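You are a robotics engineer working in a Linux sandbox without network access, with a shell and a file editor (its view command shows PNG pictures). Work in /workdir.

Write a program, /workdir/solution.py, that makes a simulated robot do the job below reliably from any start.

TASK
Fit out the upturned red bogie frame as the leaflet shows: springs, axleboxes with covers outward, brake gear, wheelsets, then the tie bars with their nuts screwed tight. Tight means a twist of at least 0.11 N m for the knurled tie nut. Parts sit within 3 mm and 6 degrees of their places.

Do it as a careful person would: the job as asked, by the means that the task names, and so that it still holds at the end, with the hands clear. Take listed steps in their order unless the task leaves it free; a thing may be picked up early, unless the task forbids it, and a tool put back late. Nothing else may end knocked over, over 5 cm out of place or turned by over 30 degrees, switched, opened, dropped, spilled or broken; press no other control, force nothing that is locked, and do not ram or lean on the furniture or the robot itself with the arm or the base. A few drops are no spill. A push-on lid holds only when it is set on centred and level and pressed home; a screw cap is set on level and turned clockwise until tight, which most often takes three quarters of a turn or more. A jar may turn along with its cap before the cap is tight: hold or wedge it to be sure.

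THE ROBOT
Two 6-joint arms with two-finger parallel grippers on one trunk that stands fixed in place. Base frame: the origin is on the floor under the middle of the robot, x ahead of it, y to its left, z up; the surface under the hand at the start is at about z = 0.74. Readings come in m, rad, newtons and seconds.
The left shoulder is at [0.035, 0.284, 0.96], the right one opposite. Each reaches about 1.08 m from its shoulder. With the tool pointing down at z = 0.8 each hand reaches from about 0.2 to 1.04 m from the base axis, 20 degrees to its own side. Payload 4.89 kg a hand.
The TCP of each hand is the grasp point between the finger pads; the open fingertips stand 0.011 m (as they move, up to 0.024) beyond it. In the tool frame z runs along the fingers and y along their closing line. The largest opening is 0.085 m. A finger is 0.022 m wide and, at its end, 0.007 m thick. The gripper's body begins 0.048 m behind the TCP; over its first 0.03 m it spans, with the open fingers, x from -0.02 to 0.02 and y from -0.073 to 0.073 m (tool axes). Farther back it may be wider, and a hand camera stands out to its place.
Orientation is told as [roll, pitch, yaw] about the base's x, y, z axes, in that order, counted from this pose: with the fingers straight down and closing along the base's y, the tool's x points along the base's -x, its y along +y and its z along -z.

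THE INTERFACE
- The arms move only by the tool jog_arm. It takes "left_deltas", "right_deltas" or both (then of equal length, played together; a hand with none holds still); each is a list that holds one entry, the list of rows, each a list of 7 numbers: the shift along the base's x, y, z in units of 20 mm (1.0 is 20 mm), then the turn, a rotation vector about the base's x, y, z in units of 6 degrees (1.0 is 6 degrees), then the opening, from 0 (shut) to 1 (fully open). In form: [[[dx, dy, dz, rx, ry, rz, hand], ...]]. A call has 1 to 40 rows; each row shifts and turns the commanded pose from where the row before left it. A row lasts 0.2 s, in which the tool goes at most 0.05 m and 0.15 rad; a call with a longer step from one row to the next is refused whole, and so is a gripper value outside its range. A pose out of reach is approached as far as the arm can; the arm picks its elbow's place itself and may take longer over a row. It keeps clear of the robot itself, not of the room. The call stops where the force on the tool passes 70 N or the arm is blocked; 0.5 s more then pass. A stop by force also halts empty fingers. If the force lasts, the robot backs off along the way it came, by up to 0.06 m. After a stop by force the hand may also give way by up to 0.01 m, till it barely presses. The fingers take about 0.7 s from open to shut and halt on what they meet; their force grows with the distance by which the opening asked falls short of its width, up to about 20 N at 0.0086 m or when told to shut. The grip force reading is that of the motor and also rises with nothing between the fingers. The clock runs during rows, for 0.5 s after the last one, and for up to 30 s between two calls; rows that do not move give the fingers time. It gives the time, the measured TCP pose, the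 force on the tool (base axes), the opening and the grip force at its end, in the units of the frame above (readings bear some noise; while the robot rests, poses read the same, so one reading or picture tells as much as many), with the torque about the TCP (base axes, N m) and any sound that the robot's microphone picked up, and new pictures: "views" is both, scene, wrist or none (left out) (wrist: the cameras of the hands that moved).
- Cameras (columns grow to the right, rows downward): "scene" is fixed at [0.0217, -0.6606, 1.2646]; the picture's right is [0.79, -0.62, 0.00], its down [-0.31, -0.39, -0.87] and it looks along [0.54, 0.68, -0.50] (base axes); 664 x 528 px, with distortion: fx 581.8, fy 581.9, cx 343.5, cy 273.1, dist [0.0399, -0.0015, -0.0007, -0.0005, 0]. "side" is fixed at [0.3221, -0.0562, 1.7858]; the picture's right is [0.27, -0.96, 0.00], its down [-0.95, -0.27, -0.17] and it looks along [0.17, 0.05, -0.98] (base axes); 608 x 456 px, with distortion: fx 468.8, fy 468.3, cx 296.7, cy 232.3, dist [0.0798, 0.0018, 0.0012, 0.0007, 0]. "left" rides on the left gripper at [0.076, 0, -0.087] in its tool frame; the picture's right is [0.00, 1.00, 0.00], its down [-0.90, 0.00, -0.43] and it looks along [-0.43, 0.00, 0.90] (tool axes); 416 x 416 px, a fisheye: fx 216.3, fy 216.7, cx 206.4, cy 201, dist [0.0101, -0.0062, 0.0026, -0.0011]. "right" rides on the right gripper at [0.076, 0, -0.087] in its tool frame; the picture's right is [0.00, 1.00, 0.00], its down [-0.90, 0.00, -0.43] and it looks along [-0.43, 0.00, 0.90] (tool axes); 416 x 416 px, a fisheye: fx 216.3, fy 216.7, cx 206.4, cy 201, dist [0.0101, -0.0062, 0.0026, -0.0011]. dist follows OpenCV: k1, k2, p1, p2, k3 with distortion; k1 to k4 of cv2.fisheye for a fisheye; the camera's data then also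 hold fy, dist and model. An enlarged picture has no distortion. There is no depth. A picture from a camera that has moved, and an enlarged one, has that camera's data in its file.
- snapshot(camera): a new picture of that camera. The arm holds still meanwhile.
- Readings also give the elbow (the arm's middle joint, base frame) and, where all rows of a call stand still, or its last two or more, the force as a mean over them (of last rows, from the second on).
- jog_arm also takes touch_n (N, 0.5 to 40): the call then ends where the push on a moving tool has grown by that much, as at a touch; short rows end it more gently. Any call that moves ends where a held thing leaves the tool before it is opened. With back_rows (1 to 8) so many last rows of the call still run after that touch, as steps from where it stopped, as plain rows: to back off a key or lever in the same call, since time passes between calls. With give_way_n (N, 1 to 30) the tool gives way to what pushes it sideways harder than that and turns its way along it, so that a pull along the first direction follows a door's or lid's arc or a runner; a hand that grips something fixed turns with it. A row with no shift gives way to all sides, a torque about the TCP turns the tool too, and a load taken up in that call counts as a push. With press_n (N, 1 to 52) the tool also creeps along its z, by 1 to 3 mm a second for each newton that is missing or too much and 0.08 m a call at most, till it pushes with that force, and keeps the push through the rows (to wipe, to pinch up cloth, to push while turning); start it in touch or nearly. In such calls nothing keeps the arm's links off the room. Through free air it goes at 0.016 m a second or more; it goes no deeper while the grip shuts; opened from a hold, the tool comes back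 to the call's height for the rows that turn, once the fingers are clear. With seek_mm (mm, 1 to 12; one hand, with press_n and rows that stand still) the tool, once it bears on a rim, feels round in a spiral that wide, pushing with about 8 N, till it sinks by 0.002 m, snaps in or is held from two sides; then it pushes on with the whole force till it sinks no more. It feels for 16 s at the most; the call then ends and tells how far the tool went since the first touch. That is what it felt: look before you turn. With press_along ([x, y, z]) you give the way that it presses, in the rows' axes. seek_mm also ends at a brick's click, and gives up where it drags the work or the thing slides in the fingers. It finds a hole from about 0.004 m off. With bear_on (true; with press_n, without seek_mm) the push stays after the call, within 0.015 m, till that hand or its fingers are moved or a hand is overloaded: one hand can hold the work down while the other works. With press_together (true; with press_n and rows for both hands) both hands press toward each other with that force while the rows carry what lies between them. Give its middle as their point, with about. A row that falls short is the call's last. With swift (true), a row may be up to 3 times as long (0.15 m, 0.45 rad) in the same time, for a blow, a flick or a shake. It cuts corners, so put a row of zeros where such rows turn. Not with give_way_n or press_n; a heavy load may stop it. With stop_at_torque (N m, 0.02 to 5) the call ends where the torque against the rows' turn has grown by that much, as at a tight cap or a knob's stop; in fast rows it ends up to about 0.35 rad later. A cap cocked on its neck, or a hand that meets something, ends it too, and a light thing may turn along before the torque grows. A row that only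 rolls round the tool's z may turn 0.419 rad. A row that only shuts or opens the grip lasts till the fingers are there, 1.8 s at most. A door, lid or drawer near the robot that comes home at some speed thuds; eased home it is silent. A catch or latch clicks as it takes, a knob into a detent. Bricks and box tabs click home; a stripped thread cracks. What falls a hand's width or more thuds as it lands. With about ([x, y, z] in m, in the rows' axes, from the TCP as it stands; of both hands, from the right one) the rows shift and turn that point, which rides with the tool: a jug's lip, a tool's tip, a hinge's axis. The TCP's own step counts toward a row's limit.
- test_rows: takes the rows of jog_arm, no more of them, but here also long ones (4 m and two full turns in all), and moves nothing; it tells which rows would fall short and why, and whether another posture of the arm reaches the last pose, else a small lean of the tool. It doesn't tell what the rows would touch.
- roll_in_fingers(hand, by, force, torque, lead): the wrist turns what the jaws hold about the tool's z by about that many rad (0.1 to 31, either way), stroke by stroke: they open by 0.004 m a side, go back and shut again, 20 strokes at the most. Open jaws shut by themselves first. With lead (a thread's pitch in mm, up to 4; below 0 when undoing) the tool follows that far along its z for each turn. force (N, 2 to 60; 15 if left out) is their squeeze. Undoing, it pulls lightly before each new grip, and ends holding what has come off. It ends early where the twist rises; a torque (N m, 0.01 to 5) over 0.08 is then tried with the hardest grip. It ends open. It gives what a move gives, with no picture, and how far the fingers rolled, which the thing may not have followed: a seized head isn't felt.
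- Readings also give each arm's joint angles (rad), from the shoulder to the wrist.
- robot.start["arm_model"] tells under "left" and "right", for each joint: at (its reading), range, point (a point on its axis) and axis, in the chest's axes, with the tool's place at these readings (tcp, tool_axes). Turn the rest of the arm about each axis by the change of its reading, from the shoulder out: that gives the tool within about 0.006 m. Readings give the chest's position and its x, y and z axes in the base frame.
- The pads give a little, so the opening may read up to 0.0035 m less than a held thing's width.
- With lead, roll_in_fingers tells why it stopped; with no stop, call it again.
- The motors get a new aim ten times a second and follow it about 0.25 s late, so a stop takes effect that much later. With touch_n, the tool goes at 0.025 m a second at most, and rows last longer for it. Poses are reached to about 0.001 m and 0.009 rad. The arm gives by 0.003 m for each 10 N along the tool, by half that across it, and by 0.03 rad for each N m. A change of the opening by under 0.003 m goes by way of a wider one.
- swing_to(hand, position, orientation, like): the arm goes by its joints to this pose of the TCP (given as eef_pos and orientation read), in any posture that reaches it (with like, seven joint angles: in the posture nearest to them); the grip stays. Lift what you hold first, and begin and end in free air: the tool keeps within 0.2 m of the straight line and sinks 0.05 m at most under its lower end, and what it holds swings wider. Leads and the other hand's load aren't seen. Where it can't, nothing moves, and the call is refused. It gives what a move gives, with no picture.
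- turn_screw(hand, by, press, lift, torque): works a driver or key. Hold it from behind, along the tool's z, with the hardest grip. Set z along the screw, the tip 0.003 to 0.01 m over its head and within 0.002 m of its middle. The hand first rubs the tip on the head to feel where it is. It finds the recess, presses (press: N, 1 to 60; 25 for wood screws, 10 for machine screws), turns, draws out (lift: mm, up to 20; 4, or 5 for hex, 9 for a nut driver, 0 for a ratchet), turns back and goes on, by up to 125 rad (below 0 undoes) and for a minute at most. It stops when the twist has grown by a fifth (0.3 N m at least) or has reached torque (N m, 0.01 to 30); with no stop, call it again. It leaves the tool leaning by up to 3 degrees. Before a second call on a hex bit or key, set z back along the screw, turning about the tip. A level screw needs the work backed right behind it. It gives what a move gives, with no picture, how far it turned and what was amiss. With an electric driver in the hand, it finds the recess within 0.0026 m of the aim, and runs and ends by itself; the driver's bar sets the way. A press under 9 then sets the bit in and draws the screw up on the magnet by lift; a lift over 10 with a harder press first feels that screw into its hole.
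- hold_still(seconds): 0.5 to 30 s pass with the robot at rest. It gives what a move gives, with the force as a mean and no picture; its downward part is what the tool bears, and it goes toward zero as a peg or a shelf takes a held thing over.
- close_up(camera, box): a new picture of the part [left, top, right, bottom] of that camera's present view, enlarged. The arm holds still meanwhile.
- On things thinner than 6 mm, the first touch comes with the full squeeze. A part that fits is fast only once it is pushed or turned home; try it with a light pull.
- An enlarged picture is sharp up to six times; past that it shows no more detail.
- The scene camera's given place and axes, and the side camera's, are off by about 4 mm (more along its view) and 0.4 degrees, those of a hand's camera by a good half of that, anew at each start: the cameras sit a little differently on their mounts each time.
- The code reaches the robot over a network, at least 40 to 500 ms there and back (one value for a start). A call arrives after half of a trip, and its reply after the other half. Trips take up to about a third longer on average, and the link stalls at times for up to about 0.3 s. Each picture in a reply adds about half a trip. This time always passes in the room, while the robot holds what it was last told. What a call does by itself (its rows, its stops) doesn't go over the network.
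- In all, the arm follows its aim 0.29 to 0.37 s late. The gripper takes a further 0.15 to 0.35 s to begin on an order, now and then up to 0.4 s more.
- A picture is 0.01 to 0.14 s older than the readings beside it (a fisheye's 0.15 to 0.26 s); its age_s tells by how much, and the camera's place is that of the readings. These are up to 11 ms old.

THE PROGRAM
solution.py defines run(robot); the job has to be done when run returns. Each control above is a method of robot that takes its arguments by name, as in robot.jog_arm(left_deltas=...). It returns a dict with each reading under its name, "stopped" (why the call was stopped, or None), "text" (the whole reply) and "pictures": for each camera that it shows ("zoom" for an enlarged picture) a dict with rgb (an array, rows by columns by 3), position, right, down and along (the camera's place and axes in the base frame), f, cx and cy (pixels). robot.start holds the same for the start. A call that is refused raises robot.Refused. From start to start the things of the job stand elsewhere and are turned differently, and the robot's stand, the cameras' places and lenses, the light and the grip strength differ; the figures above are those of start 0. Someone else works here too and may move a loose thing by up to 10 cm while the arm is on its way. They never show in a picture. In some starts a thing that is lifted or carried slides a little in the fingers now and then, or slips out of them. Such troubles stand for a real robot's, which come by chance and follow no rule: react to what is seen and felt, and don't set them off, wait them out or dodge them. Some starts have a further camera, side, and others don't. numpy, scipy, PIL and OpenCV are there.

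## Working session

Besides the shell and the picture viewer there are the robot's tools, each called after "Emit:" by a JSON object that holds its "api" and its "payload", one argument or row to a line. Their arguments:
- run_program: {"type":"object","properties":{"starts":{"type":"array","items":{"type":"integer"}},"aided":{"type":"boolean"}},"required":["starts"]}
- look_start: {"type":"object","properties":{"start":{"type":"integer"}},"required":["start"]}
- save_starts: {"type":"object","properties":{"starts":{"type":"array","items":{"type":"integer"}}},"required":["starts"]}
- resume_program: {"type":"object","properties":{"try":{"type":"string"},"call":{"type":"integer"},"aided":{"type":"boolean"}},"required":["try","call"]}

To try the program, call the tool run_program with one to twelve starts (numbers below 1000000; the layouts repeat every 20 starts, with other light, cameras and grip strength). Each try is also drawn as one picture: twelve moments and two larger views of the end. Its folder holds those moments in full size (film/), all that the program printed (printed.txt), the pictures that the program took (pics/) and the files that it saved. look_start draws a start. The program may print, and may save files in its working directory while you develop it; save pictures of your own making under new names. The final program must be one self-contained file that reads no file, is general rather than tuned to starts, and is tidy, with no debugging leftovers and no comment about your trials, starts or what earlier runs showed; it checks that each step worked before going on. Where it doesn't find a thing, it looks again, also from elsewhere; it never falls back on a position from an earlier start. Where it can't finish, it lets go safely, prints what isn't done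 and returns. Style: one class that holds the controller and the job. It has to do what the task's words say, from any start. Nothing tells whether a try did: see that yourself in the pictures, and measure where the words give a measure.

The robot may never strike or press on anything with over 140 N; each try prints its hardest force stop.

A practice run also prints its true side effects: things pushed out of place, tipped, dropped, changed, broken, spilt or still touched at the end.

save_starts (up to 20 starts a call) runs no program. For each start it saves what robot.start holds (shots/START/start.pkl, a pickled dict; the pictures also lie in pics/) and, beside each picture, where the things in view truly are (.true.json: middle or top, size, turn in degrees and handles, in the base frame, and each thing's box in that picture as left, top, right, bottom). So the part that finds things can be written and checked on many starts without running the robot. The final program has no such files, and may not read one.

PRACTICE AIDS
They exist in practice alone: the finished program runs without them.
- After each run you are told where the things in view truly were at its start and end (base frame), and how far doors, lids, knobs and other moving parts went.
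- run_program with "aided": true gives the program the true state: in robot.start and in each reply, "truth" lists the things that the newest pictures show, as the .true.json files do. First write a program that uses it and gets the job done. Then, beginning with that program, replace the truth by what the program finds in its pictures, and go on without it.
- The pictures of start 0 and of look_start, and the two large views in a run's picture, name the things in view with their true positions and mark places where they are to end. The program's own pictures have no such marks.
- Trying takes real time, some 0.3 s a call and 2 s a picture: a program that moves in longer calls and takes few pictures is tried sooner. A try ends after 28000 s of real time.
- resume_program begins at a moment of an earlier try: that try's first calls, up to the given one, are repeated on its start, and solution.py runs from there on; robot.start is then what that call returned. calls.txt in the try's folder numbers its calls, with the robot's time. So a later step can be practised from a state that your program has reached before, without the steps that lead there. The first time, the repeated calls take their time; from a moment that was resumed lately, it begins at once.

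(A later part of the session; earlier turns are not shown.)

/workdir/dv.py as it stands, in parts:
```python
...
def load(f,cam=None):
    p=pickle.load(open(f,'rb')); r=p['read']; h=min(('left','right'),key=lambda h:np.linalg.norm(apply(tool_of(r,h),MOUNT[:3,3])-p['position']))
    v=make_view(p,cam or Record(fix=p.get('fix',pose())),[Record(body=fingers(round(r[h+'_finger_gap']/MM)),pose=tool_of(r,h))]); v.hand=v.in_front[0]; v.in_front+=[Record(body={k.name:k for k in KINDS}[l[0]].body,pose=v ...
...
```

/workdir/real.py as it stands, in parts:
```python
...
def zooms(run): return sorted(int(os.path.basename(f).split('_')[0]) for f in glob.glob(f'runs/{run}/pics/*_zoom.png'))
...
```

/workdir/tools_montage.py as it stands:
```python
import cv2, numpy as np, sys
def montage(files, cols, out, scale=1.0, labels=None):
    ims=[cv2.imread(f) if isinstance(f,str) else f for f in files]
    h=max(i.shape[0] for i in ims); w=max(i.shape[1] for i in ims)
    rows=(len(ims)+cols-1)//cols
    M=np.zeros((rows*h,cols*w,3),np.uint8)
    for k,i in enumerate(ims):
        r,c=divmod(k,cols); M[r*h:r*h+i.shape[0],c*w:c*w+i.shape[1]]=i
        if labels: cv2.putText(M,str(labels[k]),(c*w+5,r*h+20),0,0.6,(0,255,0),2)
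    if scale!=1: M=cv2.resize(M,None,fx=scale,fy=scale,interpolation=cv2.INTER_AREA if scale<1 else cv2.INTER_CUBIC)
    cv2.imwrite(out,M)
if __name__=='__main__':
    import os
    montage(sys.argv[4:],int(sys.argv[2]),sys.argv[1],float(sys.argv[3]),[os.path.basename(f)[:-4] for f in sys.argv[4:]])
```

View /workdir/runs/023_start150/film.png

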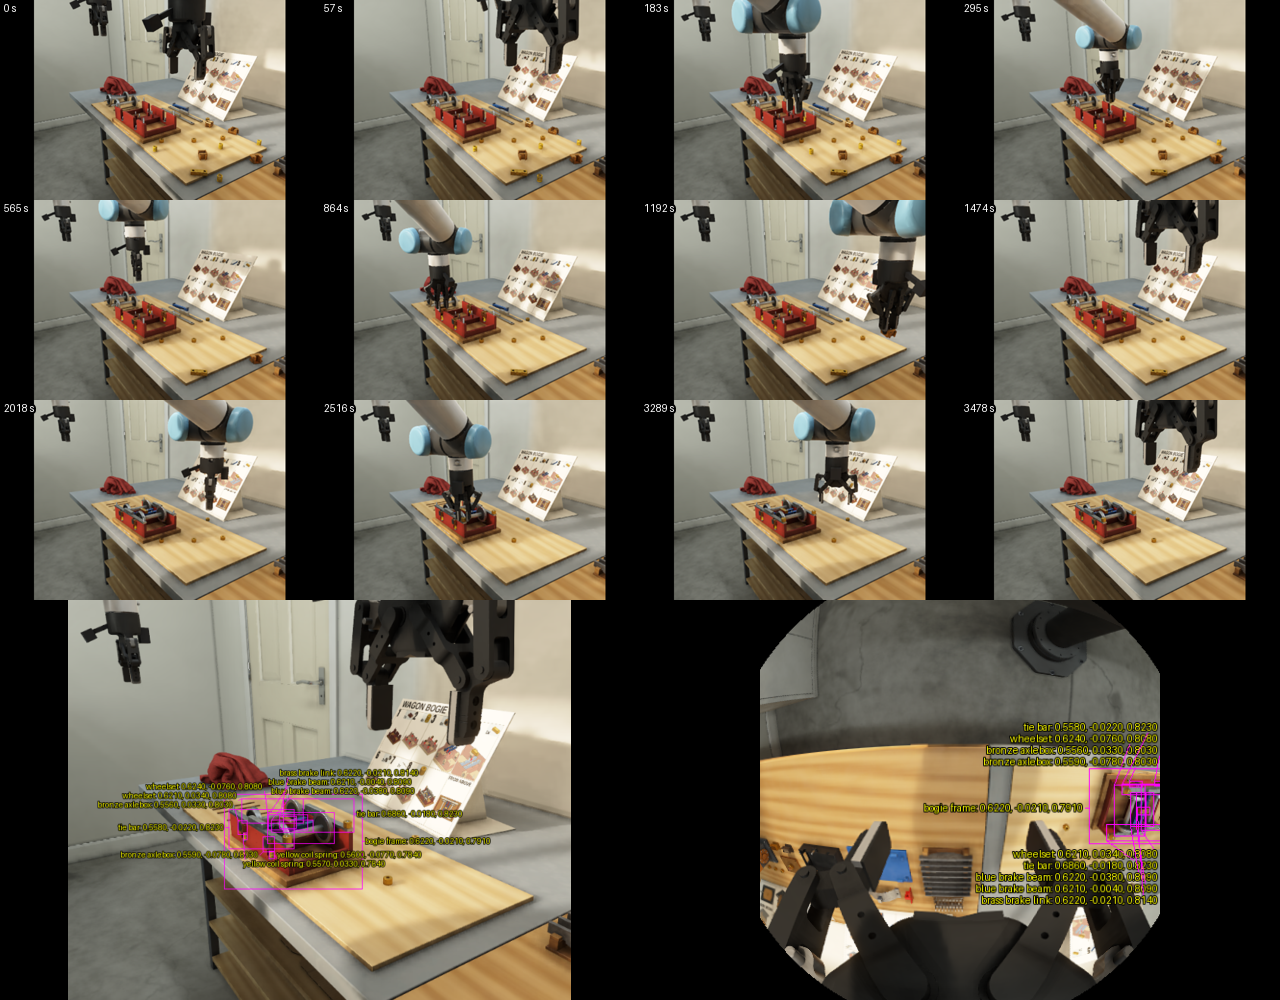

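View /workdir/tmp/a.png

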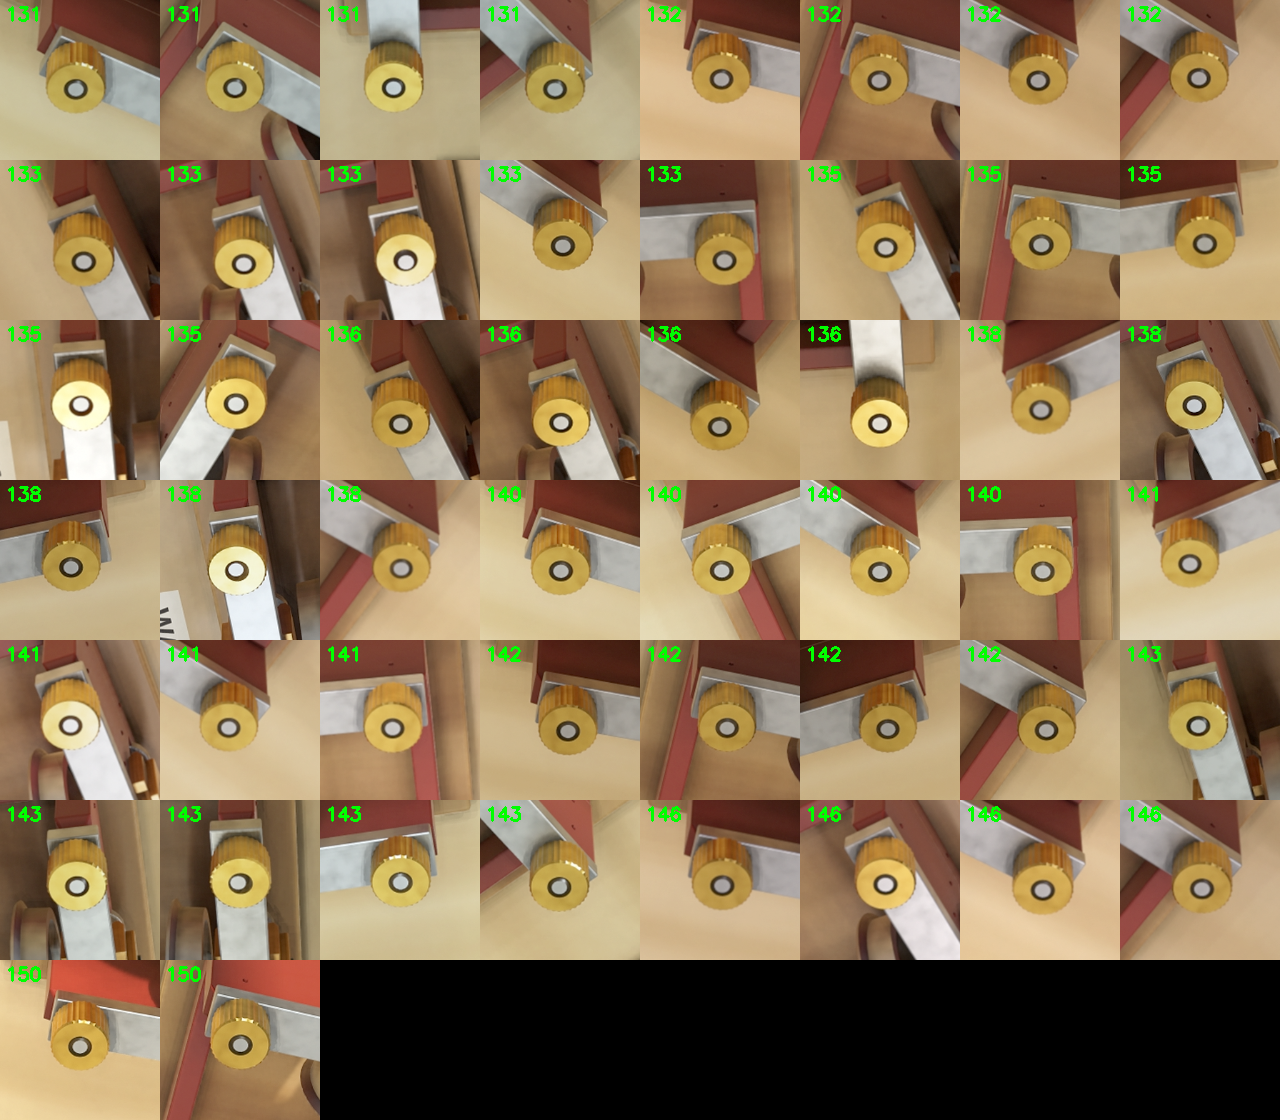

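```bash
cd /workdir && cat src/g_*.py src/h_*.py
```

```text
    # ------------------------------------------------------------------------------------------------ planning

    def obstacles(self, part):
        """What the hand keeps off while it handles the part; other people's things may lie beside the board."""
        y = apply(inverse(self.board.pose), middle_of(part))[1]
        outward = np.sign(y) * max(0, abs(y) + 0.047 - abs(BESIDE_BOARD.corners[:, 1]).min())
        return [*self.things(but=part), Record(body=BESIDE_BOARD, pose=self.board.pose @ pose(outward * Y))]

    def room_at(self, arm, T, gaps, things, enough):
        """How far the hand stays from the things with the tool at T; negative where it can't be there."""
        if not in_reach(arm, T) or abs(tool_values(arm, T)[5] - middle_yaw(arm, T[:3, 3])) > 2.75:
            return -1
        sunk_board = Record(body=BOARD, pose=nudged(self.board.pose, (MM - enough) * Z))
        for body in *(fingers(round(gap / MM)) for gap in gaps), HOUSING:
            if enough < 0 or apply(T, body.corners)[:, 2].min() < self.board.pose[2, 3] + MM:
                return -1
            enough = clearance(body, T, [sunk_board, *things], enough)
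        return enough

    def can_grip(self, arm, part, grip, things):
        """Whether the open fingers get round the part with this grip, and none like it has failed."""
        return (not any(np.linalg.norm(shift) < 0.015 and np.linalg.norm(turn) < 0.25
                        for shift, turn in (change(T, grip.tool) for T in self.failed_grips[-3:]))
                and clearance(fingers(round(grip.gap / MM)), grip.tool, [part], 2 * MM) > 1.5 * MM
                and self.room_at(arm, grip.tool, (grip.gap, grip.width), things, grip.margin) >= grip.margin)

    def best_target(self, arm, grip, targets, most_lean, things):
        """Of these poses for the gripped part, that with most room for the hand and least lean and turn, if any."""
        best, yaw = (-np.inf, None), tool_values(arm, grip.tool)[5]
        for target, T in zip(targets, targets @ inverse(grip.held)):
            if (lean := np.pi - tilt_of(T)) < most_lean:
                cost = 20 * lean + abs(tool_values(arm, T)[5] - yaw)
                if 4 - cost > best[0]:
                    room = self.room_at(arm, T, (grip.width, grip.width + RELEASE_PLAY), things, 4 * MM) / MM
                    if room > 1 and room - cost > best[0]:
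                        best = room - cost, target
        return best[1]

    def plan(self, part, holds, targets, most_lean):
        """The plainest grip that takes the part to one of the target poses, with its `arm` and `target`, if any."""
        things, middle = self.obstacles(part), middle_of(part)
        nearest = self.arm_for(middle)
        for arm in [nearest, self.arms[nearest.side < 0]][:1 + int(abs(middle[1]) < 0.2)] if len(targets) else ():
            tried = []
            possible = (grip for grip in grips(part, holds, middle_yaw(arm, middle))
                        if -(targets[:, 2, :3] @ grip.held[2, :3]).min() > np.cos(most_lean)
                        and tried.count(grip.style) < 3 and self.can_grip(arm, part, grip, things))
            for grip in itertools.islice(possible, 25):
                tried.append(grip.style)
                grip.arm, grip.target = arm, self.best_target(arm, grip, targets, most_lean, things)
                if grip.target is None:
                    continue
                start, end = grip.tool, grip.target @ inverse(grip.held)
                self.park(self.arms[arm.side < 0])
                if self.can_pass(arm, raised(arm, drawn_back(start)), drawn_back(start), start, raised(arm, start),
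                                 raised(arm, end), end, drawn_back(end), raised(arm, drawn_back(end))):
                    return grip
        return None

    def resting_places(self, part, turns, headings):
        """Poses of the part just above clear stretches of the board: the nearest, and others after each trouble."""
        things, inward = self.things(but=part), apply(inverse(self.board.pose), middle_of(part))[:2] * [0.3, 0.9]
        inward += 0.08 * min(part.troubles, 3) * AROUND[part.troubles % 4, :2]
        spots = itertools.product(np.arange(-0.12, 0.13, 0.03), np.arange(-0.36, 0.37, 0.03), (0.07, 0.04, 0.018))
        tall = [thing for thing in things if thing.body.size[2] > 0.05]
        poses, places = stances(part.body, turns, headings), []
        for x, y, room in sorted(spots, key=lambda spot: np.linalg.norm(spot[:2] - inward) - 4 * spot[2]):
            for T in pose([x, y, BOARD_TOP + DROP]) @ poses if len(places) < 3 * len(poses) else ():
                if ((abs(apply(T, part.body.corners)[:, :2]) < BOARD_EDGES - 0.01).all()
                        and all(clearance(part.body, self.board.pose @ T, others, least) >= least
                                for others, least in ((things, room), (tall, 0.04)))):
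                    places.append(self.board.pose @ T)
        return np.reshape([place @ twin for place in places for twin in twins_of(part)], (-1, 4, 4))

    def plan_relocation(self, part, seat):
        """A grip that takes the part to a clear spot.

        There it is to stand upright, or so little tipped that it falls upright; else it lies ready to be stood up, or
        else anyhow. Where the frame bars every square grip, the fingers shut along its wall.
        """
        def toward(turns, headings, holds=part.kind.holds):
            return self.plan(part, holds, self.resting_places(part, turns, headings), MOST_LEAN)

        def upright():
            like_seat = pose(turn=(self.frame.pose @ seat)[:3, :3]) @ pose(turn=-Z) @ spins(5, 2.5)
            endwise = [hold for hold in part.kind.holds if hold.axis is X]
            return (toward([0 * X], like_seat)
                    or not part.kind.round and (toward([0 * X], spins(12)) or toward(TIPPED, spins(12), endwise)))

        if grip := upright():
            return grip
        sides = [turn for turn in part.kind.tumbles if np.linalg.norm(turn) < 2]
        for heading in spins(6) if sides else ():
            if grip := toward(sides, [heading]):
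                present, part.pose = part.pose, nudged(grip.target, -DROP * Z)
                can_go_on = upright()
                part.pose = present
                if can_go_on:
                    return grip
        return (toward([*sides, np.pi * X], spins(12))
                or toward([0 * X, *part.kind.tumbles], spins(12), skew_holds(part, self.frame.pose)))

    # ------------------------------------------------------------------------------------------------ handling

    def holds(self, arm):
        return bool(arm.load) and abs(arm.gap - arm.grip.width) < 3 * MM

    def pick(self, part, grip):
        arm, in_part = grip.arm, inverse(part.pose) @ grip.tool
        self.failed_grips.append(grip.tool)
        self.travel(arm, drawn_back(grip.tool), gap=grip.gap)
        view = self.look(arm, middle_of(part), part.body.radius + 0.02)
        match = refine(part.body, part.pose, [view], self.things(but=part), 1.5 * MM, RESTING_SLACK)
        require(match.quality > 0.25, f"the {part.kind.name} is no longer where it was")
        goal = grip.tool = match.pose @ in_part
        if self.move(arm, drawn_back(goal, 0.7), touch_n=TOUCH):
            self.settle(arm, drawn_back(goal, 0.7))
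            if self.move(arm, goal, stride=4 * MM, rest=1, touch_n=TOUCH):
                self.settle(arm, goal, 1.5 * MM)
        require(apart(arm.tool, goal) < 3 * MM, f"the fingers stopped short of the {part.kind.name}")
        self.move(arm, gap=0, rest=2)
        require(abs(arm.gap - grip.width) < 2.2 * MM, f"the fingers didn't shut squarely on the {part.kind.name}")
        grip.held = grip.taken = pose(apply(inverse(arm.tool), goal[:3, 3]) * [1, 0, 1]) @ grip.held
        arm.load, arm.grip, self.failed_grips = part, grip, []
        self.forget(part)

    def release(self, arm, gap):
        """Takes the push off, opens the fingers a little and draws them straight back."""
        self.move(arm, nudged(arm.aim, max(0, arm.tool[2, 3] - arm.aim[2, 3]) * Z))
        self.move(arm, gap=gap, rest=2)
        arm.load = None
        back = drawn_back(arm.aim, 0.6)
        self.move(arm, back, raised(arm, back), stride=0.02)

    def set_down(self, arm, target):
        part, goal = arm.load, target @ inverse(arm.grip.held)
        self.travel(arm, nudged(goal, 0.015 * Z))
        require(self.holds(arm), f"the {part.kind.name} slipped out")
        self.settle(arm, nudged(goal, 0.015 * Z))
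        self.move(arm, nudged(goal, -(DROP + 4 * MM) * Z), stride=2 * MM, touch_n=3)
        self.release(arm, arm.grip.gap)
        part.pose, part.sure = nudged(target, -DROP * Z), False
        self.loose.append(part)

    def relocate(self, part, seat):
        """Takes a part that can't be fitted as it lies to a clear spot, or else the neighbour that is in the way."""
        grip = self.plan_relocation(part, seat)
        if not grip:
            neighbour = min((other for other in self.loose if other is not part), default=None,
                            key=lambda other: clearance(part.body, part.pose, [other], 0.1))
            require(neighbour and clearance(part.body, part.pose, [neighbour], 0.1) < 0.06,
                    f"the {part.kind.name} can't be gripped where it lies")
            if not (part := self.inspect(neighbour)):
                return
            require(grip := self.plan_relocation(part, seat), f"the {part.kind.name} can't be cleared away")
        self.pick(part, grip)
        self.set_down(grip.arm, grip.target)

    def look_at_load(self, arm):
        """Measures how the part sits in the fingers now, and gives the pictures."""
        part, grip = arm.load, arm.grip
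        require(self.holds(arm), f"the {part.kind.name} slipped out")
        middle, *ends = apply(arm.tool @ grip.taken, part.body.middle + np.outer([0, 0.9, -0.9], part.body.radius * X))
        if part.body.radius > 0.04:
            aims, slack = [middle, max(ends, key=arm.tool[:3, 0].dot)], LONG_HELD_SLACK
        else:
            aims, slack = [middle], SHORT_HELD_SLACK
        views = [self.look(arm, aim, 0.055) for aim in aims]
        match = max((refine(part.body, arm.tool @ nudged(grip.taken, slide * Z), views, [], MM, slack, arm.tool[:3, :3])
                     for slide in mm(0, -3, 3, 6, 9)),
                    key=lambda match: match.gain * (1 - 15 * abs((inverse(arm.tool) @ match.pose - grip.taken)[2, 3])))
        require(match.quality > 0.3, f"the {part.kind.name} has shifted in the fingers")
        grip.held = inverse(arm.tool) @ match.pose
        return views

    def insert(self, arm, seat):
        """Lowers the held part into its seat; where it catches on the way, lifts it, measures and tries beside.

        A nut has so little play that it is first aimed at its stud as the picture of the nut shows that.
        """
        kind, sighted = arm.load.kind, 0 * X
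        hover = HOVER_HEIGHT - apply(seat, kind.body.corners)[:, 2].min()
        well_in = kind.proud + min(6 * MM, 0.3 * (kind.gates[-1] - kind.proud))

        def tool_at(height):
            return nudged(self.frame.pose @ seat, sighted + height * Z) @ inverse(arm.grip.held) @ pose(aside)

        for attempt, aside in enumerate(TRIAL_OFFSETS):
            self.travel(arm, tool_at(hover))
            views = self.look_at_load(arm)
            if attempt == 2 or not self.frame_stands(views, seat, 2.5 * MM):
                self.find_frame([arm])
                self.travel(arm, tool_at(hover))
                views = self.look_at_load(arm)
            if kind is NUT:
                foot = self.frame.pose @ pose(seat[:3, 3] * [1, 1, 0])
                sighted = change(foot, refine(STUD, foot, views, [], MM, STANDING_SLACK).pose)[0] * (attempt < 6)
            for gate, stride in zip(kind.gates, mm(5, 2)):
                if not self.move(arm, tool_at(gate), stride=stride, rest=1, touch_n=TOUCH):
                    break
                self.settle(arm, tool_at(gate), 0.4 * MM)
            else:
                self.move(arm, tool_at(kind.proud - 4 * MM), stride=2 * MM, touch_n=TOUCH)
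            require(self.holds(arm), f"the {kind.name} slipped out")
            if arm.tool[2, 3] < tool_at(well_in)[2, 3]:
                arm.load.pose = self.frame.pose @ seat
                return self.release(arm, arm.grip.width + RELEASE_PLAY)
            self.move(arm, tool_at(hover), stride=0.01)
        raise RuntimeError(f"the {kind.name} doesn't go into its place")

    def part_in(self, kind, seat):
        """The part in this seat with its `height` over it, if it sits rightly; one that doesn't counts as loose."""
        place = Record(body=kind.body, pose=self.frame.pose @ seat)
        arm = min(self.arms, key=lambda arm: arm.parked)
        views = self.look_round(arm, place)
        if not self.frame_stands(views, seat, MM, [place]):
            self.find_frame([arm])
            place.pose = self.frame.pose @ seat
            views = self.look_round(arm, place)
        self.loose = [part for part in self.loose if np.linalg.norm(middle_of(part) - middle_of(place)) > 0.02]
        part = max((self.match_part(kind, self.frame.pose @ seat @ pose(height * Z) @ spin, views, SEATED_SLACK)
                    for height in np.arange(0, kind.gates[-1], 3 * MM) for spin in spins(4 if kind.body.wire else 1)),
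                   key=lambda match: match.gain)
        *aside, part.height = apply(inverse(self.frame.pose @ seat), middle_of(part)) - kind.body.middle
        if part.quality < 0.35:
            return None
        if np.hypot(*aside) < 2.5 * MM and part.height < kind.proud + 2.5 * MM and tilt_of(part.pose) < 0.1:
            part.seat, part.pose = seat, place.pose
            return part
        self.loose.append(part)
        return None

    def tighten(self, nut):
        """Takes the nut anew, square on its stud, and runs it down till the twist rises.

        A nut that is down and still spins hasn't taken the thread; it comes off again, to go on the other way up.
        """
        arm, seat = min(self.arms, key=lambda arm: arm.parked), nut.seat
        foot = (self.frame.pose @ seat)[:3, 3]
        goal = tool_pose([*foot + (nut.height + 2.5 * MM + tip_reach(15 * MM)) * Z, 0, 0, middle_yaw(arm, foot)])
        self.travel(arm, drawn_back(goal, 0.6), gap=0.03)
        self.settle(arm, drawn_back(goal, 0.6))
        self.move(arm, goal, stride=4 * MM, rest=1, touch_n=TOUCH)
        self.settle(arm, goal)
        for _ in range(1 + round(abs(nut.height) / (1.5 * MM))):
            stopped = self.read(self.robot.roll_in_fingers(hand=arm.name, by=31, lead=1, torque=NUT_TORQUE))["stopped"]
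            arm.aim, arm.samples = arm.tool, 1
            if stopped:
                break
        self.release(arm, 0.03)
        was_down, nut = nut.height < 1.5 * MM, self.part_in(NUT, seat)
        require(nut and nut.height < 1.5 * MM, "the nut isn't down on the tie bar")
        if was_down and not stopped:
            nut.pose, nut.one_way, self.wanted = nut.pose @ overturn(nut.body), True, nut
            self.relocate(nut, seat)
        require("twist" in (stopped or ""), "the nut didn't come tight")

    # ------------------------------------------------------------------------------------------------ the steps

    def bring(self, kind, seat):
        """Puts a loose part of this kind into the seat."""
        for _ in range(5):
            part = self.wanted = self.find(kind)
            grip = self.plan(part, kind.holds[:1], self.frame.pose @ seat @ twins_of(part), 0.35)
            if grip and grip.square:
                self.pick(part, grip)
                return self.insert(grip.arm, inverse(self.frame.pose) @ grip.target)
            self.relocate(part, seat)
        raise RuntimeError(f"the {kind.name} can't be brought into a grip for fitting")

    def free_hands(self):
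        """Sets down what a hand still holds, and lifts the open hands off the work."""
        for arm in self.arms:
            if arm.load and arm.gap > 3 * MM:
                arm.grip.width, arm.grip.tool, arm.load.pose = arm.gap, arm.tool, arm.tool @ arm.grip.held
                for turns in filter(None, ([0 * X], arm.load.kind.tumbles)):
                    places = self.resting_places(arm.load, turns, spins(12))
                    if (target := self.best_target(arm, arm.grip, places, MOST_LEAN, self.things())) is not None:
                        self.set_down(arm, target)
                        break
            if not arm.parked and (not arm.load or arm.gap < 3 * MM):
                self.release(arm, max(arm.opening, arm.gap + RELEASE_PLAY * (arm.opening == 0)))

    def recover(self):
        """After a trouble: frees the hands and looks again for the part that gave it, also where it was lost."""
        lost = [arm.tool[:3, 3] for arm in self.arms if arm.load and arm.gap < 3 * MM]
        self.free_hands()
        if part := self.wanted:
            self.wanted = None
            part.troubles += 1
            if any(part is other for other in self.loose) and self.inspect(part):
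                return
            for x, y, _ in *lost, middle_of(part):
                self.scan([self.look_over(np.array([x, y, SURFACE]), yaw) for yaw in (0, 1.5)], thorough=True)

    def fit(self, kind, seat):
        """Fills one seat, and sees that it is done."""
        for attempt in range(10):
            try:
                if attempt:
                    self.recover()
                if not (part := attempt and self.part_in(kind, seat)):
                    self.bring(kind, seat)
                    require(part := self.part_in(kind, seat), f"the {kind.name} isn't seen in its place")
                if kind is NUT:
                    self.tighten(part)
                return self.fitted.append(part)
            except (RuntimeError, ValueError, self.robot.Refused) as trouble:
                print(f"Trying again: {trouble}.")
        raise RuntimeError(f"one {kind.name} couldn't be fitted")

    def run(self):
        try:
            self.find_frame(self.arms)
            self.find_leaflet()
            for _ in range(3):
                if not self.board:
                    self.survey()
            require(self.board, "the board wasn't found")
            self.fixtures += [Record(body=CHOCKS, pose=part.pose) for part in self.loose if part.kind is WHEELSET]
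            for kind in KINDS:
                for seat in kind.seats:
                    self.fit(kind, seat)
        except Exception as trouble:
            left = {kind.name: len(kind.seats) - sum(part.kind is kind for part in self.fitted) for kind in KINDS}
            print(f"Stopped: {trouble}. Not fitted:", ", ".join(f"{n} x {name}" for name, n in left.items() if n))
            with contextlib.suppress(RuntimeError, self.robot.Refused):
                self.free_hands()
        for arm in self.arms:
            self.park(arm)


def run(robot):
    BogieFitter(robot).run()
```

```bash
cd /workdir && cat src/f_*.py; cat real.py; cat cm.py pz.py
```

```text
    # ------------------------------------------------------------------------------------------------ the bench

    def things(self, but=None):
        return [thing for thing in (self.frame, *self.fixtures, *self.fitted, *self.loose) if thing is not but]

    def forget(self, part):
        """Strikes the part off the loose ones, with any unconfirmed sighting at its place."""
        self.loose = [other for other in self.loose if other is not part
                      and (other.sure or np.linalg.norm(middle_of(other) - middle_of(part)) > 0.022)]

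    def find_level(self, body, around, yaws, views, span, step):
        """The best match of a large solid that stands level near a point."""
        seeds = sweep(body, pose(around), [pose(turn=yaw * Z) for yaw in yaws], views, [], span, step)
        screens = [] if body is FRAME else [self.frame]
        return max((refine(body, T, views, screens, 2 * step, np.r_[mm(50, 50, 0.01), 1e-5, 1e-5, 0.3])
                    for _, T in seeds[:3]), key=lambda match: match.gain)

    def frame_guesses(self, arm):
        """Poses that the frame may have: the last one measured, then those that pictures from above suggest."""
        level, heading = SURFACE + BOARD_TOP, QUARTER
        if self.frame:
            yield self.frame.pose
            level, heading = self.frame.pose[2, 3], change(pose(), self.frame.pose)[1][2]
        for x, y in (0.56, 0), (0.5, 0.15), (0.5, -0.15), (0.7, 0.1), (0.7, -0.1):
            view = self.look_from(arm, np.array([x, y, level + 0.03]), 0.27, 0.5, 0, 0, 0.3)
            yaws = heading + np.arange(-QUARTER, QUARTER, 0.06)
            match = self.find_level(FRAME, (x, y, level), yaws, [view], 0.2, 4 * MM)
            if match.quality > 0.25:
                yield match.pose

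    def find_frame(self, arms):
        """Measures the frame from several sides; the first time, that also trues the cameras' mounts."""
        cameras = [] if self.frame else [arm.camera for arm in arms]
        slack = np.r_[mm(20, 20, 3 if cameras else 0.02), 1e-4, 1e-4, 0.1]
        for T in self.frame_guesses(arms[0]):
            views = [self.look_from(arm, T[:3, 3] + [0, aside, 0.05], 0.42 * away, away, yaw, pitch)
                     for arm in arms for away, yaw, pitch, aside in
                     [(0.27, 1.5, 0.44, -0.04), (0.25, 1.5, -0.15, 0.05), (0.24, 0, -0.2, 0.06 * arm.side),
                      (0.25, -1.5, -0.15, -0.05), (0.38, -1.5, 0.44, 0)]]
            for camera in cameras:
                camera.fix = pose()
            for spread in mm(8, 2):
                fitted = [Record(body=part.body, pose=T @ part.seat) for part in self.fitted]
                match = refine(FRAME, T, views, fitted, spread, slack, cameras=cameras)
                T = match.pose
            if match.quality > 0.4:
                self.frame = match
                for part in self.fitted:
                    part.pose = T @ part.seat
                return
        raise RuntimeError("the frame wasn't found")

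    def frame_stands(self, views, seat, within, screens=()):
        """Whether close pictures show the frame with this seat still where it was measured."""
        match = refine(FRAME, self.frame.pose, views, [*self.fitted, *screens], 2 * MM, STANDING_SLACK)
        return match.quality > 0.35 and apart(self.frame.pose @ seat, match.pose @ seat) < within

    def find_leaflet(self):
        """The leaflet stands close behind the board, and the hand has to keep off it."""
        foot = self.frame.pose[:3, 3] + [0.3, 0, -BOARD_TOP]
        for arm in self.arms[::-1]:
            view = self.look_from(arm, foot + [0.03, 0, 0.11], 0.3, 0.5, 0, -0.3, 0.3)
            match = self.find_level(LEAFLET, foot, np.arange(-0.6, 0.6, 0.03), [view], 0.2, 6 * MM)
            if match.quality > 0.4:
                return self.fixtures.append(match)

    def look_over(self, point, yaw):
        arm = self.arm_for(point)
        pitch = np.clip(1.5 * (0.6 - point[0]), 0, 0.35) * max(0, np.cos(yaw))
        return self.look_from(arm, point, 0.15, 0.42, -arm.side * yaw, pitch)

    def survey(self):
        """Looks over the whole bench, in each lap from another side."""
        middle, lap = self.frame.pose[:3, 3], next(self.laps)
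        yaw, wider = (0, 0.9, 1.8, -0.9, -1.8)[lap % 5], 0.04 * (lap % 3)
        views = [self.look_over(middle + [x, y, 0], yaw)
                 for k, y in enumerate(np.linspace(0.4 + wider, -0.4 - wider, 5))
                 for x in (-0.07, 0.17 + 0.75 * wider)[::(-1) ** k]]
        if not self.board:
            foot = middle + [0.04, 0, -BOARD_TOP]
            match = self.find_level(BOARD, foot, np.arange(-0.3, 0.3, 0.015), views, 0.12, 4 * MM)
            self.board = match if match.quality > 0.4 else None
        if self.board:
            self.scan(views, thorough=lap > 0)

    # ------------------------------------------------------------------------------------------------ finding parts

    def grounds(self, point, body, span):
        """The planes that a part near the point may rest on, with their slack: level, or over the board's edge."""
        x, y, _ = apply(inverse(self.frame.pose), point)
        found = [(self.frame.pose @ pose([x, y, level]), LEVEL_SLACK)
                 for half, level in mm((135, 14.1), (30, 33.6)) if abs(x) < half and abs(y) < 0.085]
        local = apply(inverse(self.board.pose), point) * [1, 1, 0]
        beyond = abs(local[:2]) - BOARD_EDGES
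        levels = [BOARD_TOP] * int(beyond.max() < span) + [0] * int(beyond.max() > -span)
        found += [(self.board.pose @ pose(local + level * Z), LEVEL_SLACK) for level in levels]
        for axis in np.nonzero((beyond > -span) & (beyond < body.radius + span))[0]:
            out = np.eye(3)[axis] * np.sign(local[axis])
            edge = local - beyond[axis] * out + BOARD_TOP * Z
            found += [(self.board.pose @ pose(edge, slope * np.cross(Z, out)) @ pose(beyond[axis] * out), TILTED_SLACK)
                      for slope in ((0.08, 0.22, 0.38) if body.radius > 0.03 else (0.27, 0.5))]
        return found

    def is_borne(self, match, tilted):
        """Whether the board and the table would bear the part in this pose."""
        on_board = inverse(self.board.pose) @ match.pose
        lowest = apply(on_board, match.body.corners)[:, 2].min()
        over_board = (abs(apply(on_board, match.body.middle)[:2]) < BOARD_EDGES + 2 * MM).all()
        gap = clearance(match.body, match.pose, [self.board, self.frame], 3 * MM)
        if min(gap, lowest) <= -2.5 * MM:
            return False
        return (lowest < 3 * MM and gap < 2 * MM) if tilted else (lowest < 3 * MM or over_board)

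    def match_part(self, kind, T, views, slack):
        """A part matched to the pictures; its `credit` is its gain, less the `doubt` that it could rest so.

        Glare may wash the colour out of a flat face, so a very good match of the shape counts without the colour too.
        """
        match, tilted = refine(kind.body, T, views, self.things(), kind.step, slack), slack is TILTED_SLACK
        doubt = 0.06 * tilted + 0.3 * (not self.is_borne(match, tilted))
        coloured = max(share_within(view.tint[covered(view, [match], 0)], kind.colour) for view in views)
        if coloured < 0.5 and (match.quality < 0.66 or kind is SPRING):
            match.quality, match.gain = 0, -1
        return Record(**vars(match), doubt=doubt, credit=match.gain - doubt * abs(match.gain), kind=kind, slack=slack,
                      sure=False, one_way=False, troubles=0)

    def identify(self, point, kinds, views, span, fallen, hints=()):
        """The part that best explains the pictures, with its middle near the point or about as a hint has it.

        Without a span, the point may lie anywhere on the part.
        """
        matches = [self.match_part(hint.kind, hint.pose, views, TILTED_SLACK) for hint in hints]
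        most = 4 if span else 2
        for kind in kinds:
            poses = kind.upright + kind.fallen * (fallen or kind.round)
            seeds = [(score, T, slack) for ground, slack in self.grounds(point, kind.body, span or 0.015)
                     for score, T in sweep(kind.body, ground, poses, views, self.things(), span, kind.step)[:most]]
            matches += [self.match_part(kind, T, views, slack)
                        for _, T, slack in sorted(seeds, key=lambda seed: -seed[0])[:2 * most]]
        best = max(matches, key=lambda match: match.credit)
        if span:
            matches.append(self.match_part(best.kind, best.pose, views, TILTED_SLACK))
            matches += [self.match_part(best.kind, best.pose @ other, views, best.slack)
                        for other in (pose(turn=np.pi * Z), *map(pose, 1.5 * best.kind.step * AROUND))]
        return max(matches, key=lambda match: match.credit)

    def count(self, kind):
        return sum(part.kind is kind for part in self.loose + self.fitted)

    def scan(self, views, thorough):
        """Notes the parts that these pictures show and that aren't known yet."""
        border = 0.12 if thorough else 0.07
        spots = []
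        for view in views:
            tint = np.pad(view.tint, 7, mode="edge")
            for column, row in corners_in(view):
                point = point_at(view, np.array([column, row]), SURFACE + 0.018)
                x, y, _ = apply(inverse(self.board.pose), point)
                if -BOARD_EDGES[0] - 0.035 < x < BOARD_EDGES[0] + 0.2 and abs(y) < BOARD_EDGES[1] + border:
                    spots.append((view, row, column, point, tint[row:row + 15, column:column + 15]))
        for kinds in [WHEELSET], [BEAM], BRASS_KINDS, [BAR]:
            if not is_brass(kinds[0]) and self.count(kinds[0]) >= len(kinds[0].seats):
                continue
            spacing, tried = min(kind.body.radius for kind in kinds) / 2, []
            for view, row, column, point, tint in spots:
                if (not is_brass(kinds[0]) and share_within(tint, kinds[0].colour) < 0.3
                        or any(np.linalg.norm(point - other) < spacing for other in tried)
                        or covered(view, view.in_front + self.things(), 5)[row, column]):
                    continue
                tried.append(point)
                near = [other for other in views
                        if other is view or in_picture(other, project(other, point + spacing * AROUND)).any()]
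                match = self.identify(point, kinds, near, None, thorough)
                if match.quality > 0.25:
                    self.loose.append(match)
        for part in sorted(self.loose, key=lambda part: (part.sure, part.quality - part.doubt)):
            if not is_brass(part.kind) and self.count(part.kind) > len(part.kind.seats):
                self.loose = [other for other in self.loose if other is not part]

    def inspect(self, guess):
        """Measures a loose part anew from close by, and gives it if it is there."""
        point = middle_of(guess)
        views = self.look_round(self.arm_for(point), guess)
        self.forget(guess)
        kinds = BRASS_KINDS if is_brass(guess.kind) else [guess.kind]
        part = self.identify(point, kinds, views, 0.012, is_brass(guess.kind), [guess])
        if part.quality < 0.58:
            part = self.identify(point, kinds, views, 0.022, True, [guess])
        if part.quality < (0.47 if is_brass(part.kind) else 0.34):
            return None
        part.sure, part.troubles, part.one_way = True, guess.troubles, guess.one_way and part.kind is guess.kind
        if part.one_way and part.pose[:3, 2] @ guess.pose[:3, 2] < 0:
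            part.pose = part.pose @ overturn(part.body)
        self.loose.append(part)
        return part

    def find(self, kind):
        """A loose part of this kind, freshly measured."""
        def priority(part):
            way = min(np.linalg.norm(middle_of(part) - arm.tool[:3, 3]) for arm in self.arms)
            return (0, not part.one_way, part.troubles, way) if part.kind is kind else (1, part.quality)

        for lap in 1, 2, 3:
            while suspects := [part for part in self.loose
                               if part.kind is kind or is_brass(kind) and is_brass(part.kind) and not part.sure]:
                part = self.inspect(min(suspects, key=priority))
                if part and part.kind is kind:
                    return part
            require(lap < 3, f"no {kind.name} was found")
            self.survey()
# offline state from a real run's zoom pictures
from show import *
import json
def zooms(run): return sorted(int(os.path.basename(f).split('_')[0]) for f in glob.glob(f'runs/{run}/pics/*_zoom.png'))
def zv(run,n,cam):
    p=json.load(open(f'runs/{run}/pics/{n:03d}_zoom.json')); p['rgb']=cv2.imread(f'runs/{run}/pics/{n:03d}_zoom.png')[...,::-1].copy(); v=make_view(p,cam,[]); v.n=n; return v
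def aimed(run,point,r):
    out=[]
    for n in zooms(run):
        p=json.load(open(f'runs/{run}/pics/{n:03d}_zoom.json')); d=point-np.array(p['position'])
        if np.linalg.norm(np.cross(d,p['along']))<r: out.append((n,round(np.linalg.norm(np.cross(d,p['along']))*1e3),round(np.linalg.norm(d)*1e3)))
    return out
def state(run,like,n):
    m=offl(get(like,n)); N=zooms(run)[1:11]; cams=[a.camera for a in m.arms]
    for c in cams: c.fix=pose()
    V=[zv(run,k,cams[i//5]) for i,k in enumerate(N)]; T=m.frame.pose
    for s in mm(8,2): f=refine(FRAME,T,V,[],s,np.r_[mm(20,20,3),1e-4,1e-4,.1],cameras=cams); T=f.pose
    m.frame=f; print('frame',fmt(T),f.quality)
    for p in m.fitted: p.pose=T@p.seat
    return m
# cm.py run lo hi : calls between zoom pics lo..hi
import sys,glob,os
run=sys.argv[1]; P=sorted(int(os.path.basename(f).split('_')[0]) for f in glob.glob(f'runs/{run}/pics/*_zoom.png')); k=0; cur=0; t0=0
for l in open(f'runs/{run}/calls.txt'):
    n,t,_,nm=l.split()[:4]; t=float(t)
    if nm=='close_up': cur=P[k]; k+=1
    if int(sys.argv[2])<=cur<=int(sys.argv[3]): print(f'\n[{n} pic{cur} t={t:.0f}]' if nm=='close_up' else f'{n}{nm[0]}:{t-t0:.1f}',end=' ')
    t0=t
# pz.py run cols scale n... : montage of zoom pics of a real run
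import sys,cv2,numpy as np
from tools_montage import montage
run=sys.argv[1]; ns=sys.argv[4:]
montage([(255*(cv2.imread(f'runs/{run}/pics/{int(n):03d}_zoom.png')/255)**.8).astype(np.uint8) for n in ns],int(sys.argv[2]),'tmp/a.png',float(sys.argv[3]),ns)
```

```bash
cd /workdir && wc -l runs/023_start150/calls.txt; ls runs/023_start150/pics | tail -5; grep -n roll_in runs/023_start150/calls.txt | cut -c1-200; tail -130 runs/023_start150/calls.txt | cut -c1-150 | head -70
```

```text
1310 runs/023_start150/calls.txt
980_zoom.png
992_zoom.json
992_zoom.png
993_zoom.json
993_zoom.png
1050:1050 2137.1 s roll_in_fingers
1051:1051 2200.0 s roll_in_fingers
1052:1052 2234.9 s roll_in_fingers
1114:1114 2454.4 s roll_in_fingers
1115:1115 2516.0 s roll_in_fingers
1116:1116 2551.3 s roll_in_fingers
1181 2842.4 s jog_arm
1182 2842.5 s close_up
1183 2846.4 s jog_arm
1184 2846.5 s close_up
1185 2850.0 s jog_arm
1186 2850.0 s close_up
1187 2854.0 s jog_arm
1188 2854.1 s close_up
1189 2885.8 s jog_arm
1190 2885.9 s close_up
1191 2889.8 s jog_arm
1192 2889.9 s close_up
1193 2920.9 s jog_arm
1194 2922.0 s jog_arm
1195 2923.3 s jog_arm
1196 2926.0 s jog_arm
1197 2926.1 s close_up
1198 2930.0 s jog_arm
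1199 2930.1 s close_up
1200 2934.4 s jog_arm
1201 2934.5 s close_up
1202 2938.5 s jog_arm
1203 2938.6 s close_up
1204 2942.2 s jog_arm
1205 2942.2 s close_up
1206 2946.3 s jog_arm
1207 2946.3 s close_up
1208 2978.1 s jog_arm
1209 2978.2 s close_up
1210 2982.2 s jog_arm
1211 2982.2 s close_up
1212 3013.2 s jog_arm
1213 3014.3 s jog_arm
1214 3015.6 s jog_arm
1215 3017.3 s jog_arm
1216 3017.4 s close_up
1217 3021.3 s jog_arm
1218 3021.4 s close_up
1219 3025.6 s jog_arm
1220 3025.7 s close_up
1221 3029.6 s jog_arm
1222 3029.7 s close_up
1223 3033.3 s jog_arm
1224 3033.4 s close_up
1225 3037.4 s jog_arm
1226 3037.4 s close_up
1227 3070.2 s jog_arm
1228 3070.3 s close_up
1229 3074.2 s jog_arm
1230 3074.3 s close_up
1231 3105.2 s jog_arm
1232 3106.4 s jog_arm
1233 3107.7 s jog_arm
1234 3110.4 s jog_arm
1235 3110.5 s close_up
1236 3114.4 s jog_arm
1237 3114.5 s close_up
1238 3118.7 s jog_arm
1239 3118.8 s close_up
1240 3122.7 s jog_arm
1241 3122.8 s close_up
1242 3126.2 s jog_arm
1243 3126.3 s close_up
1244 3130.2 s jog_arm
1245 3130.3 s close_up
1246 3162.1 s jog_arm
1247 3162.2 s close_up
1248 3166.1 s jog_arm
1249 3166.2 s close_up
1250 3197.1 s jog_arm
```

```bash
cd /workdir && python cm.py 023_start150 1090 1240 | cut -c1-120 | head -70; python - <<'E'
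from real import *
run='023_start150'
for n in zooms(run)[-130:-60]:
    p=json.load(open(f'runs/{run}/pics/{n:03d}_zoom.json')); o=np.array(p['position']); a=np.array(p['along']); t=(0.755-o[2])/a[2]
    print(n,np.round(o+t*a,3),round(t,3))
E
```

```text
[1027 pic1091 t=2040] 1028j:1.7 1029j:1.0 1030j:0.9 1031j:0.9 1032j:0.9 1033j:0.9 1034j:0.9 1035j:0.9 1036j:1.9 1037j:0.
[1041 pic1105 t=2057] 1042j:4.0 
[1043 pic1107 t=2061] 1044j:5.0 1045j:2.1 1046j:0.9 1047j:0.9 1048j:0.9 1049j:1.0 1050r:65.2 1051r:62.9 1052r:34.9 1053j
[1057 pic1122 t=2242] 1058j:4.0 
[1059 pic1124 t=2246] 1060j:2.9 
[1061 pic1126 t=2249] 1062j:4.0 
[1063 pic1129 t=2253] 1064j:31.7 
[1065 pic1131 t=2284] 1066j:4.0 
[1067 pic1133 t=2288] 1068j:31.0 1069j:1.1 1070j:1.3 1071j:1.7 
[1072 pic1138 t=2324] 1073j:4.0 
[1074 pic1140 t=2328] 1075j:3.6 
[1076 pic1142 t=2331] 1077j:4.0 
[1078 pic1144 t=2336] 1079j:2.8 
[1080 pic1146 t=2338] 1081j:4.0 
[1082 pic1148 t=2342] 1083t:3.8 1084j:2.3 
[1085 pic1151 t=2349] 1086j:1.1 1087j:1.0 1088j:0.9 1089j:2.3 1090j:1.7 1091j:2.5 
[1092 pic1158 t=2358] 1093j:1.7 1094j:0.9 1095j:0.9 1096j:0.9 1097j:1.0 1098j:0.9 1099j:1.9 1100j:0.9 1101j:1.5 1102j:1.
[1104 pic1171 t=2374] 1105j:4.0 
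[1106 pic1173 t=2378] 1107j:5.0 1108j:0.9 1109j:0.9 1110j:0.9 1111j:1.0 1112j:2.1 1113j:0.9 1114r:64.6 1115r:61.6 1116r:
[1121 pic1189 t=2558] 1122j:3.9 
[1123 pic1191 t=2562] 1124j:2.8 
[1125 pic1193 t=2565] 1126j:4.0 
[1127 pic1195 t=2569] 1128j:4.9 
[1129 pic1197 t=2574] 1130j:3.9 
[1131 pic1199 t=2578] 1132j:32.7 
[1133 pic1201 t=2611] 1134j:4.0 
[1135 pic1203 t=2615] 1136j:30.9 1137j:1.1 1138j:1.3 1139j:2.8 
[1140 pic1209 t=2651] 1141j:4.0 
[1142 pic1211 t=2655] 1143j:4.2 
[1144 pic1213 t=2660] 1145j:4.0 
[1146 pic1215 t=2664] 1147j:3.4 
[1148 pic1217 t=2667] 1149j:4.0 
[1150 pic1219 t=2671] 1151j:31.8 
[1152 pic1221 t=2703] 1153j:3.9 
[1154 pic1223 t=2707] 1155j:31.0 1156j:1.1 1157j:1.3 1158j:1.7 
[1159 pic1228 t=2742] 1160j:3.9 
[1161 pic1230 t=2746] 1162j:4.2 
[1163 pic1232 t=2750] 1164j:4.0 
[1165 pic1234 t=2754] 1166j:3.6 
[1167 pic1236 t=2758] 1168j:3.9 
[1169 pic1238 t=2762] 1170j:32.7 
973 [ 0.634 -0.055  0.755] 0.355
975 [0.649 0.322 0.755] 0.325
977 [0.658 0.315 0.755] 0.323
980 [0.651 0.317 0.755] 0.179
992 [0.652 0.035 0.755] 0.249
993 [0.652 0.035 0.755] 0.249
1003 [0.641 0.044 0.755] 0.357
1005 [0.628 0.015 0.755] 0.356
1007 [ 0.799 -0.018  0.755] 0.347
1009 [ 0.774 -0.006  0.755] 0.345
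1012 [0.791 0.006 0.755] 0.164
1017 [ 0.685 -0.043  0.755] 0.236
1018 [ 0.685 -0.043  0.755] 0.236
1030 [ 0.701 -0.068  0.755] 0.419
1032 [ 0.636 -0.032  0.755] 0.418
1034 [ 0.82  -0.004  0.755] 0.341
1036 [ 0.846 -0.016  0.755] 0.345
1039 [0.837 0.008 0.755] 0.165
1045 [ 0.558 -0.047  0.755] 0.234
1046 [ 0.558 -0.047  0.755] 0.234
1060 [ 0.53  -0.066  0.755] 0.421
1062 [ 0.604 -0.048  0.755] 0.42
1065 [ 0.524 -0.418  0.755] 0.244
1067 [ 0.532 -0.387  0.755] 0.244
1069 [ 0.682 -0.38   0.755] 0.235
1071 [ 0.722 -0.384  0.755] 0.233
1073 [ 0.869 -0.383  0.755] 0.239
1075 [ 0.835 -0.377  0.755] 0.239
1078 [ 0.776 -0.26   0.755] 0.236
1080 [ 0.812 -0.26   0.755] 0.236
1083 [ 0.783 -0.278  0.755] 0.157
1091 [ 0.712 -0.127  0.755] 0.23
1105 [ 0.702 -0.125  0.755] 0.318
1107 [ 0.69  -0.137  0.755] 0.315
1122 [ 0.698 -0.124  0.755] 0.317
1124 [ 0.686 -0.119  0.755] 0.316
1126 [ 0.739 -0.246  0.755] 0.236
1129 [ 0.703 -0.251  0.755] 0.238
1131 [ 0.682 -0.253  0.755] 0.236
1133 [ 0.679 -0.221  0.755] 0.235
1138 [ 0.679 -0.22   0.755] 0.237
1140 [ 0.681 -0.257  0.755] 0.238
1142 [ 0.569 -0.129  0.755] 0.317
1144 [ 0.558 -0.124  0.755] 0.317
1146 [ 0.626 -0.189  0.755] 0.236
1148 [ 0.593 -0.196  0.755] 0.237
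1151 [ 0.599 -0.187  0.755] 0.157
1158 [ 0.569 -0.114  0.755] 0.23
1171 [ 0.571 -0.128  0.755] 0.316
1173 [ 0.559 -0.122  0.755] 0.316
1189 [ 0.569 -0.128  0.755] 0.316
1191 [ 0.559 -0.121  0.755] 0.317
1193 [ 0.647 -0.181  0.755] 0.238
1195 [ 0.613 -0.189  0.755] 0.239
1197 [ 0.7   -0.26   0.755] 0.236
1199 [ 0.674 -0.238  0.755] 0.236
1201 [ 0.679 -0.219  0.755] 0.237
1203 [ 0.682 -0.254  0.755] 0.238
1209 [ 0.675 -0.237  0.755] 0.238
1211 [ 0.7   -0.261  0.755] 0.237
1213 [0.675 0.101 0.755] 0.316
1215 [0.692 0.096 0.755] 0.316
1217 [ 0.671 -0.237  0.755] 0.236
1219 [ 0.699 -0.26   0.755] 0.235
1221 [ 0.698 -0.259  0.755] 0.236
1223 [ 0.673 -0.239  0.755] 0.235
1228 [ 0.672 -0.238  0.755] 0.236
1230 [ 0.696 -0.21   0.755] 0.236
1232 [0.68  0.084 0.755] 0.317
1234 [0.692 0.09  0.755] 0.316
```

```bash
cd /workdir && python pz.py 023_start150 5 0.55 1126 1129 1131 1133 1138 1140 1193 1195 1197 1199 1201 1203 1209 1211 1217 1219 1221 1223 1228 1230
```

```text
(no output)
```

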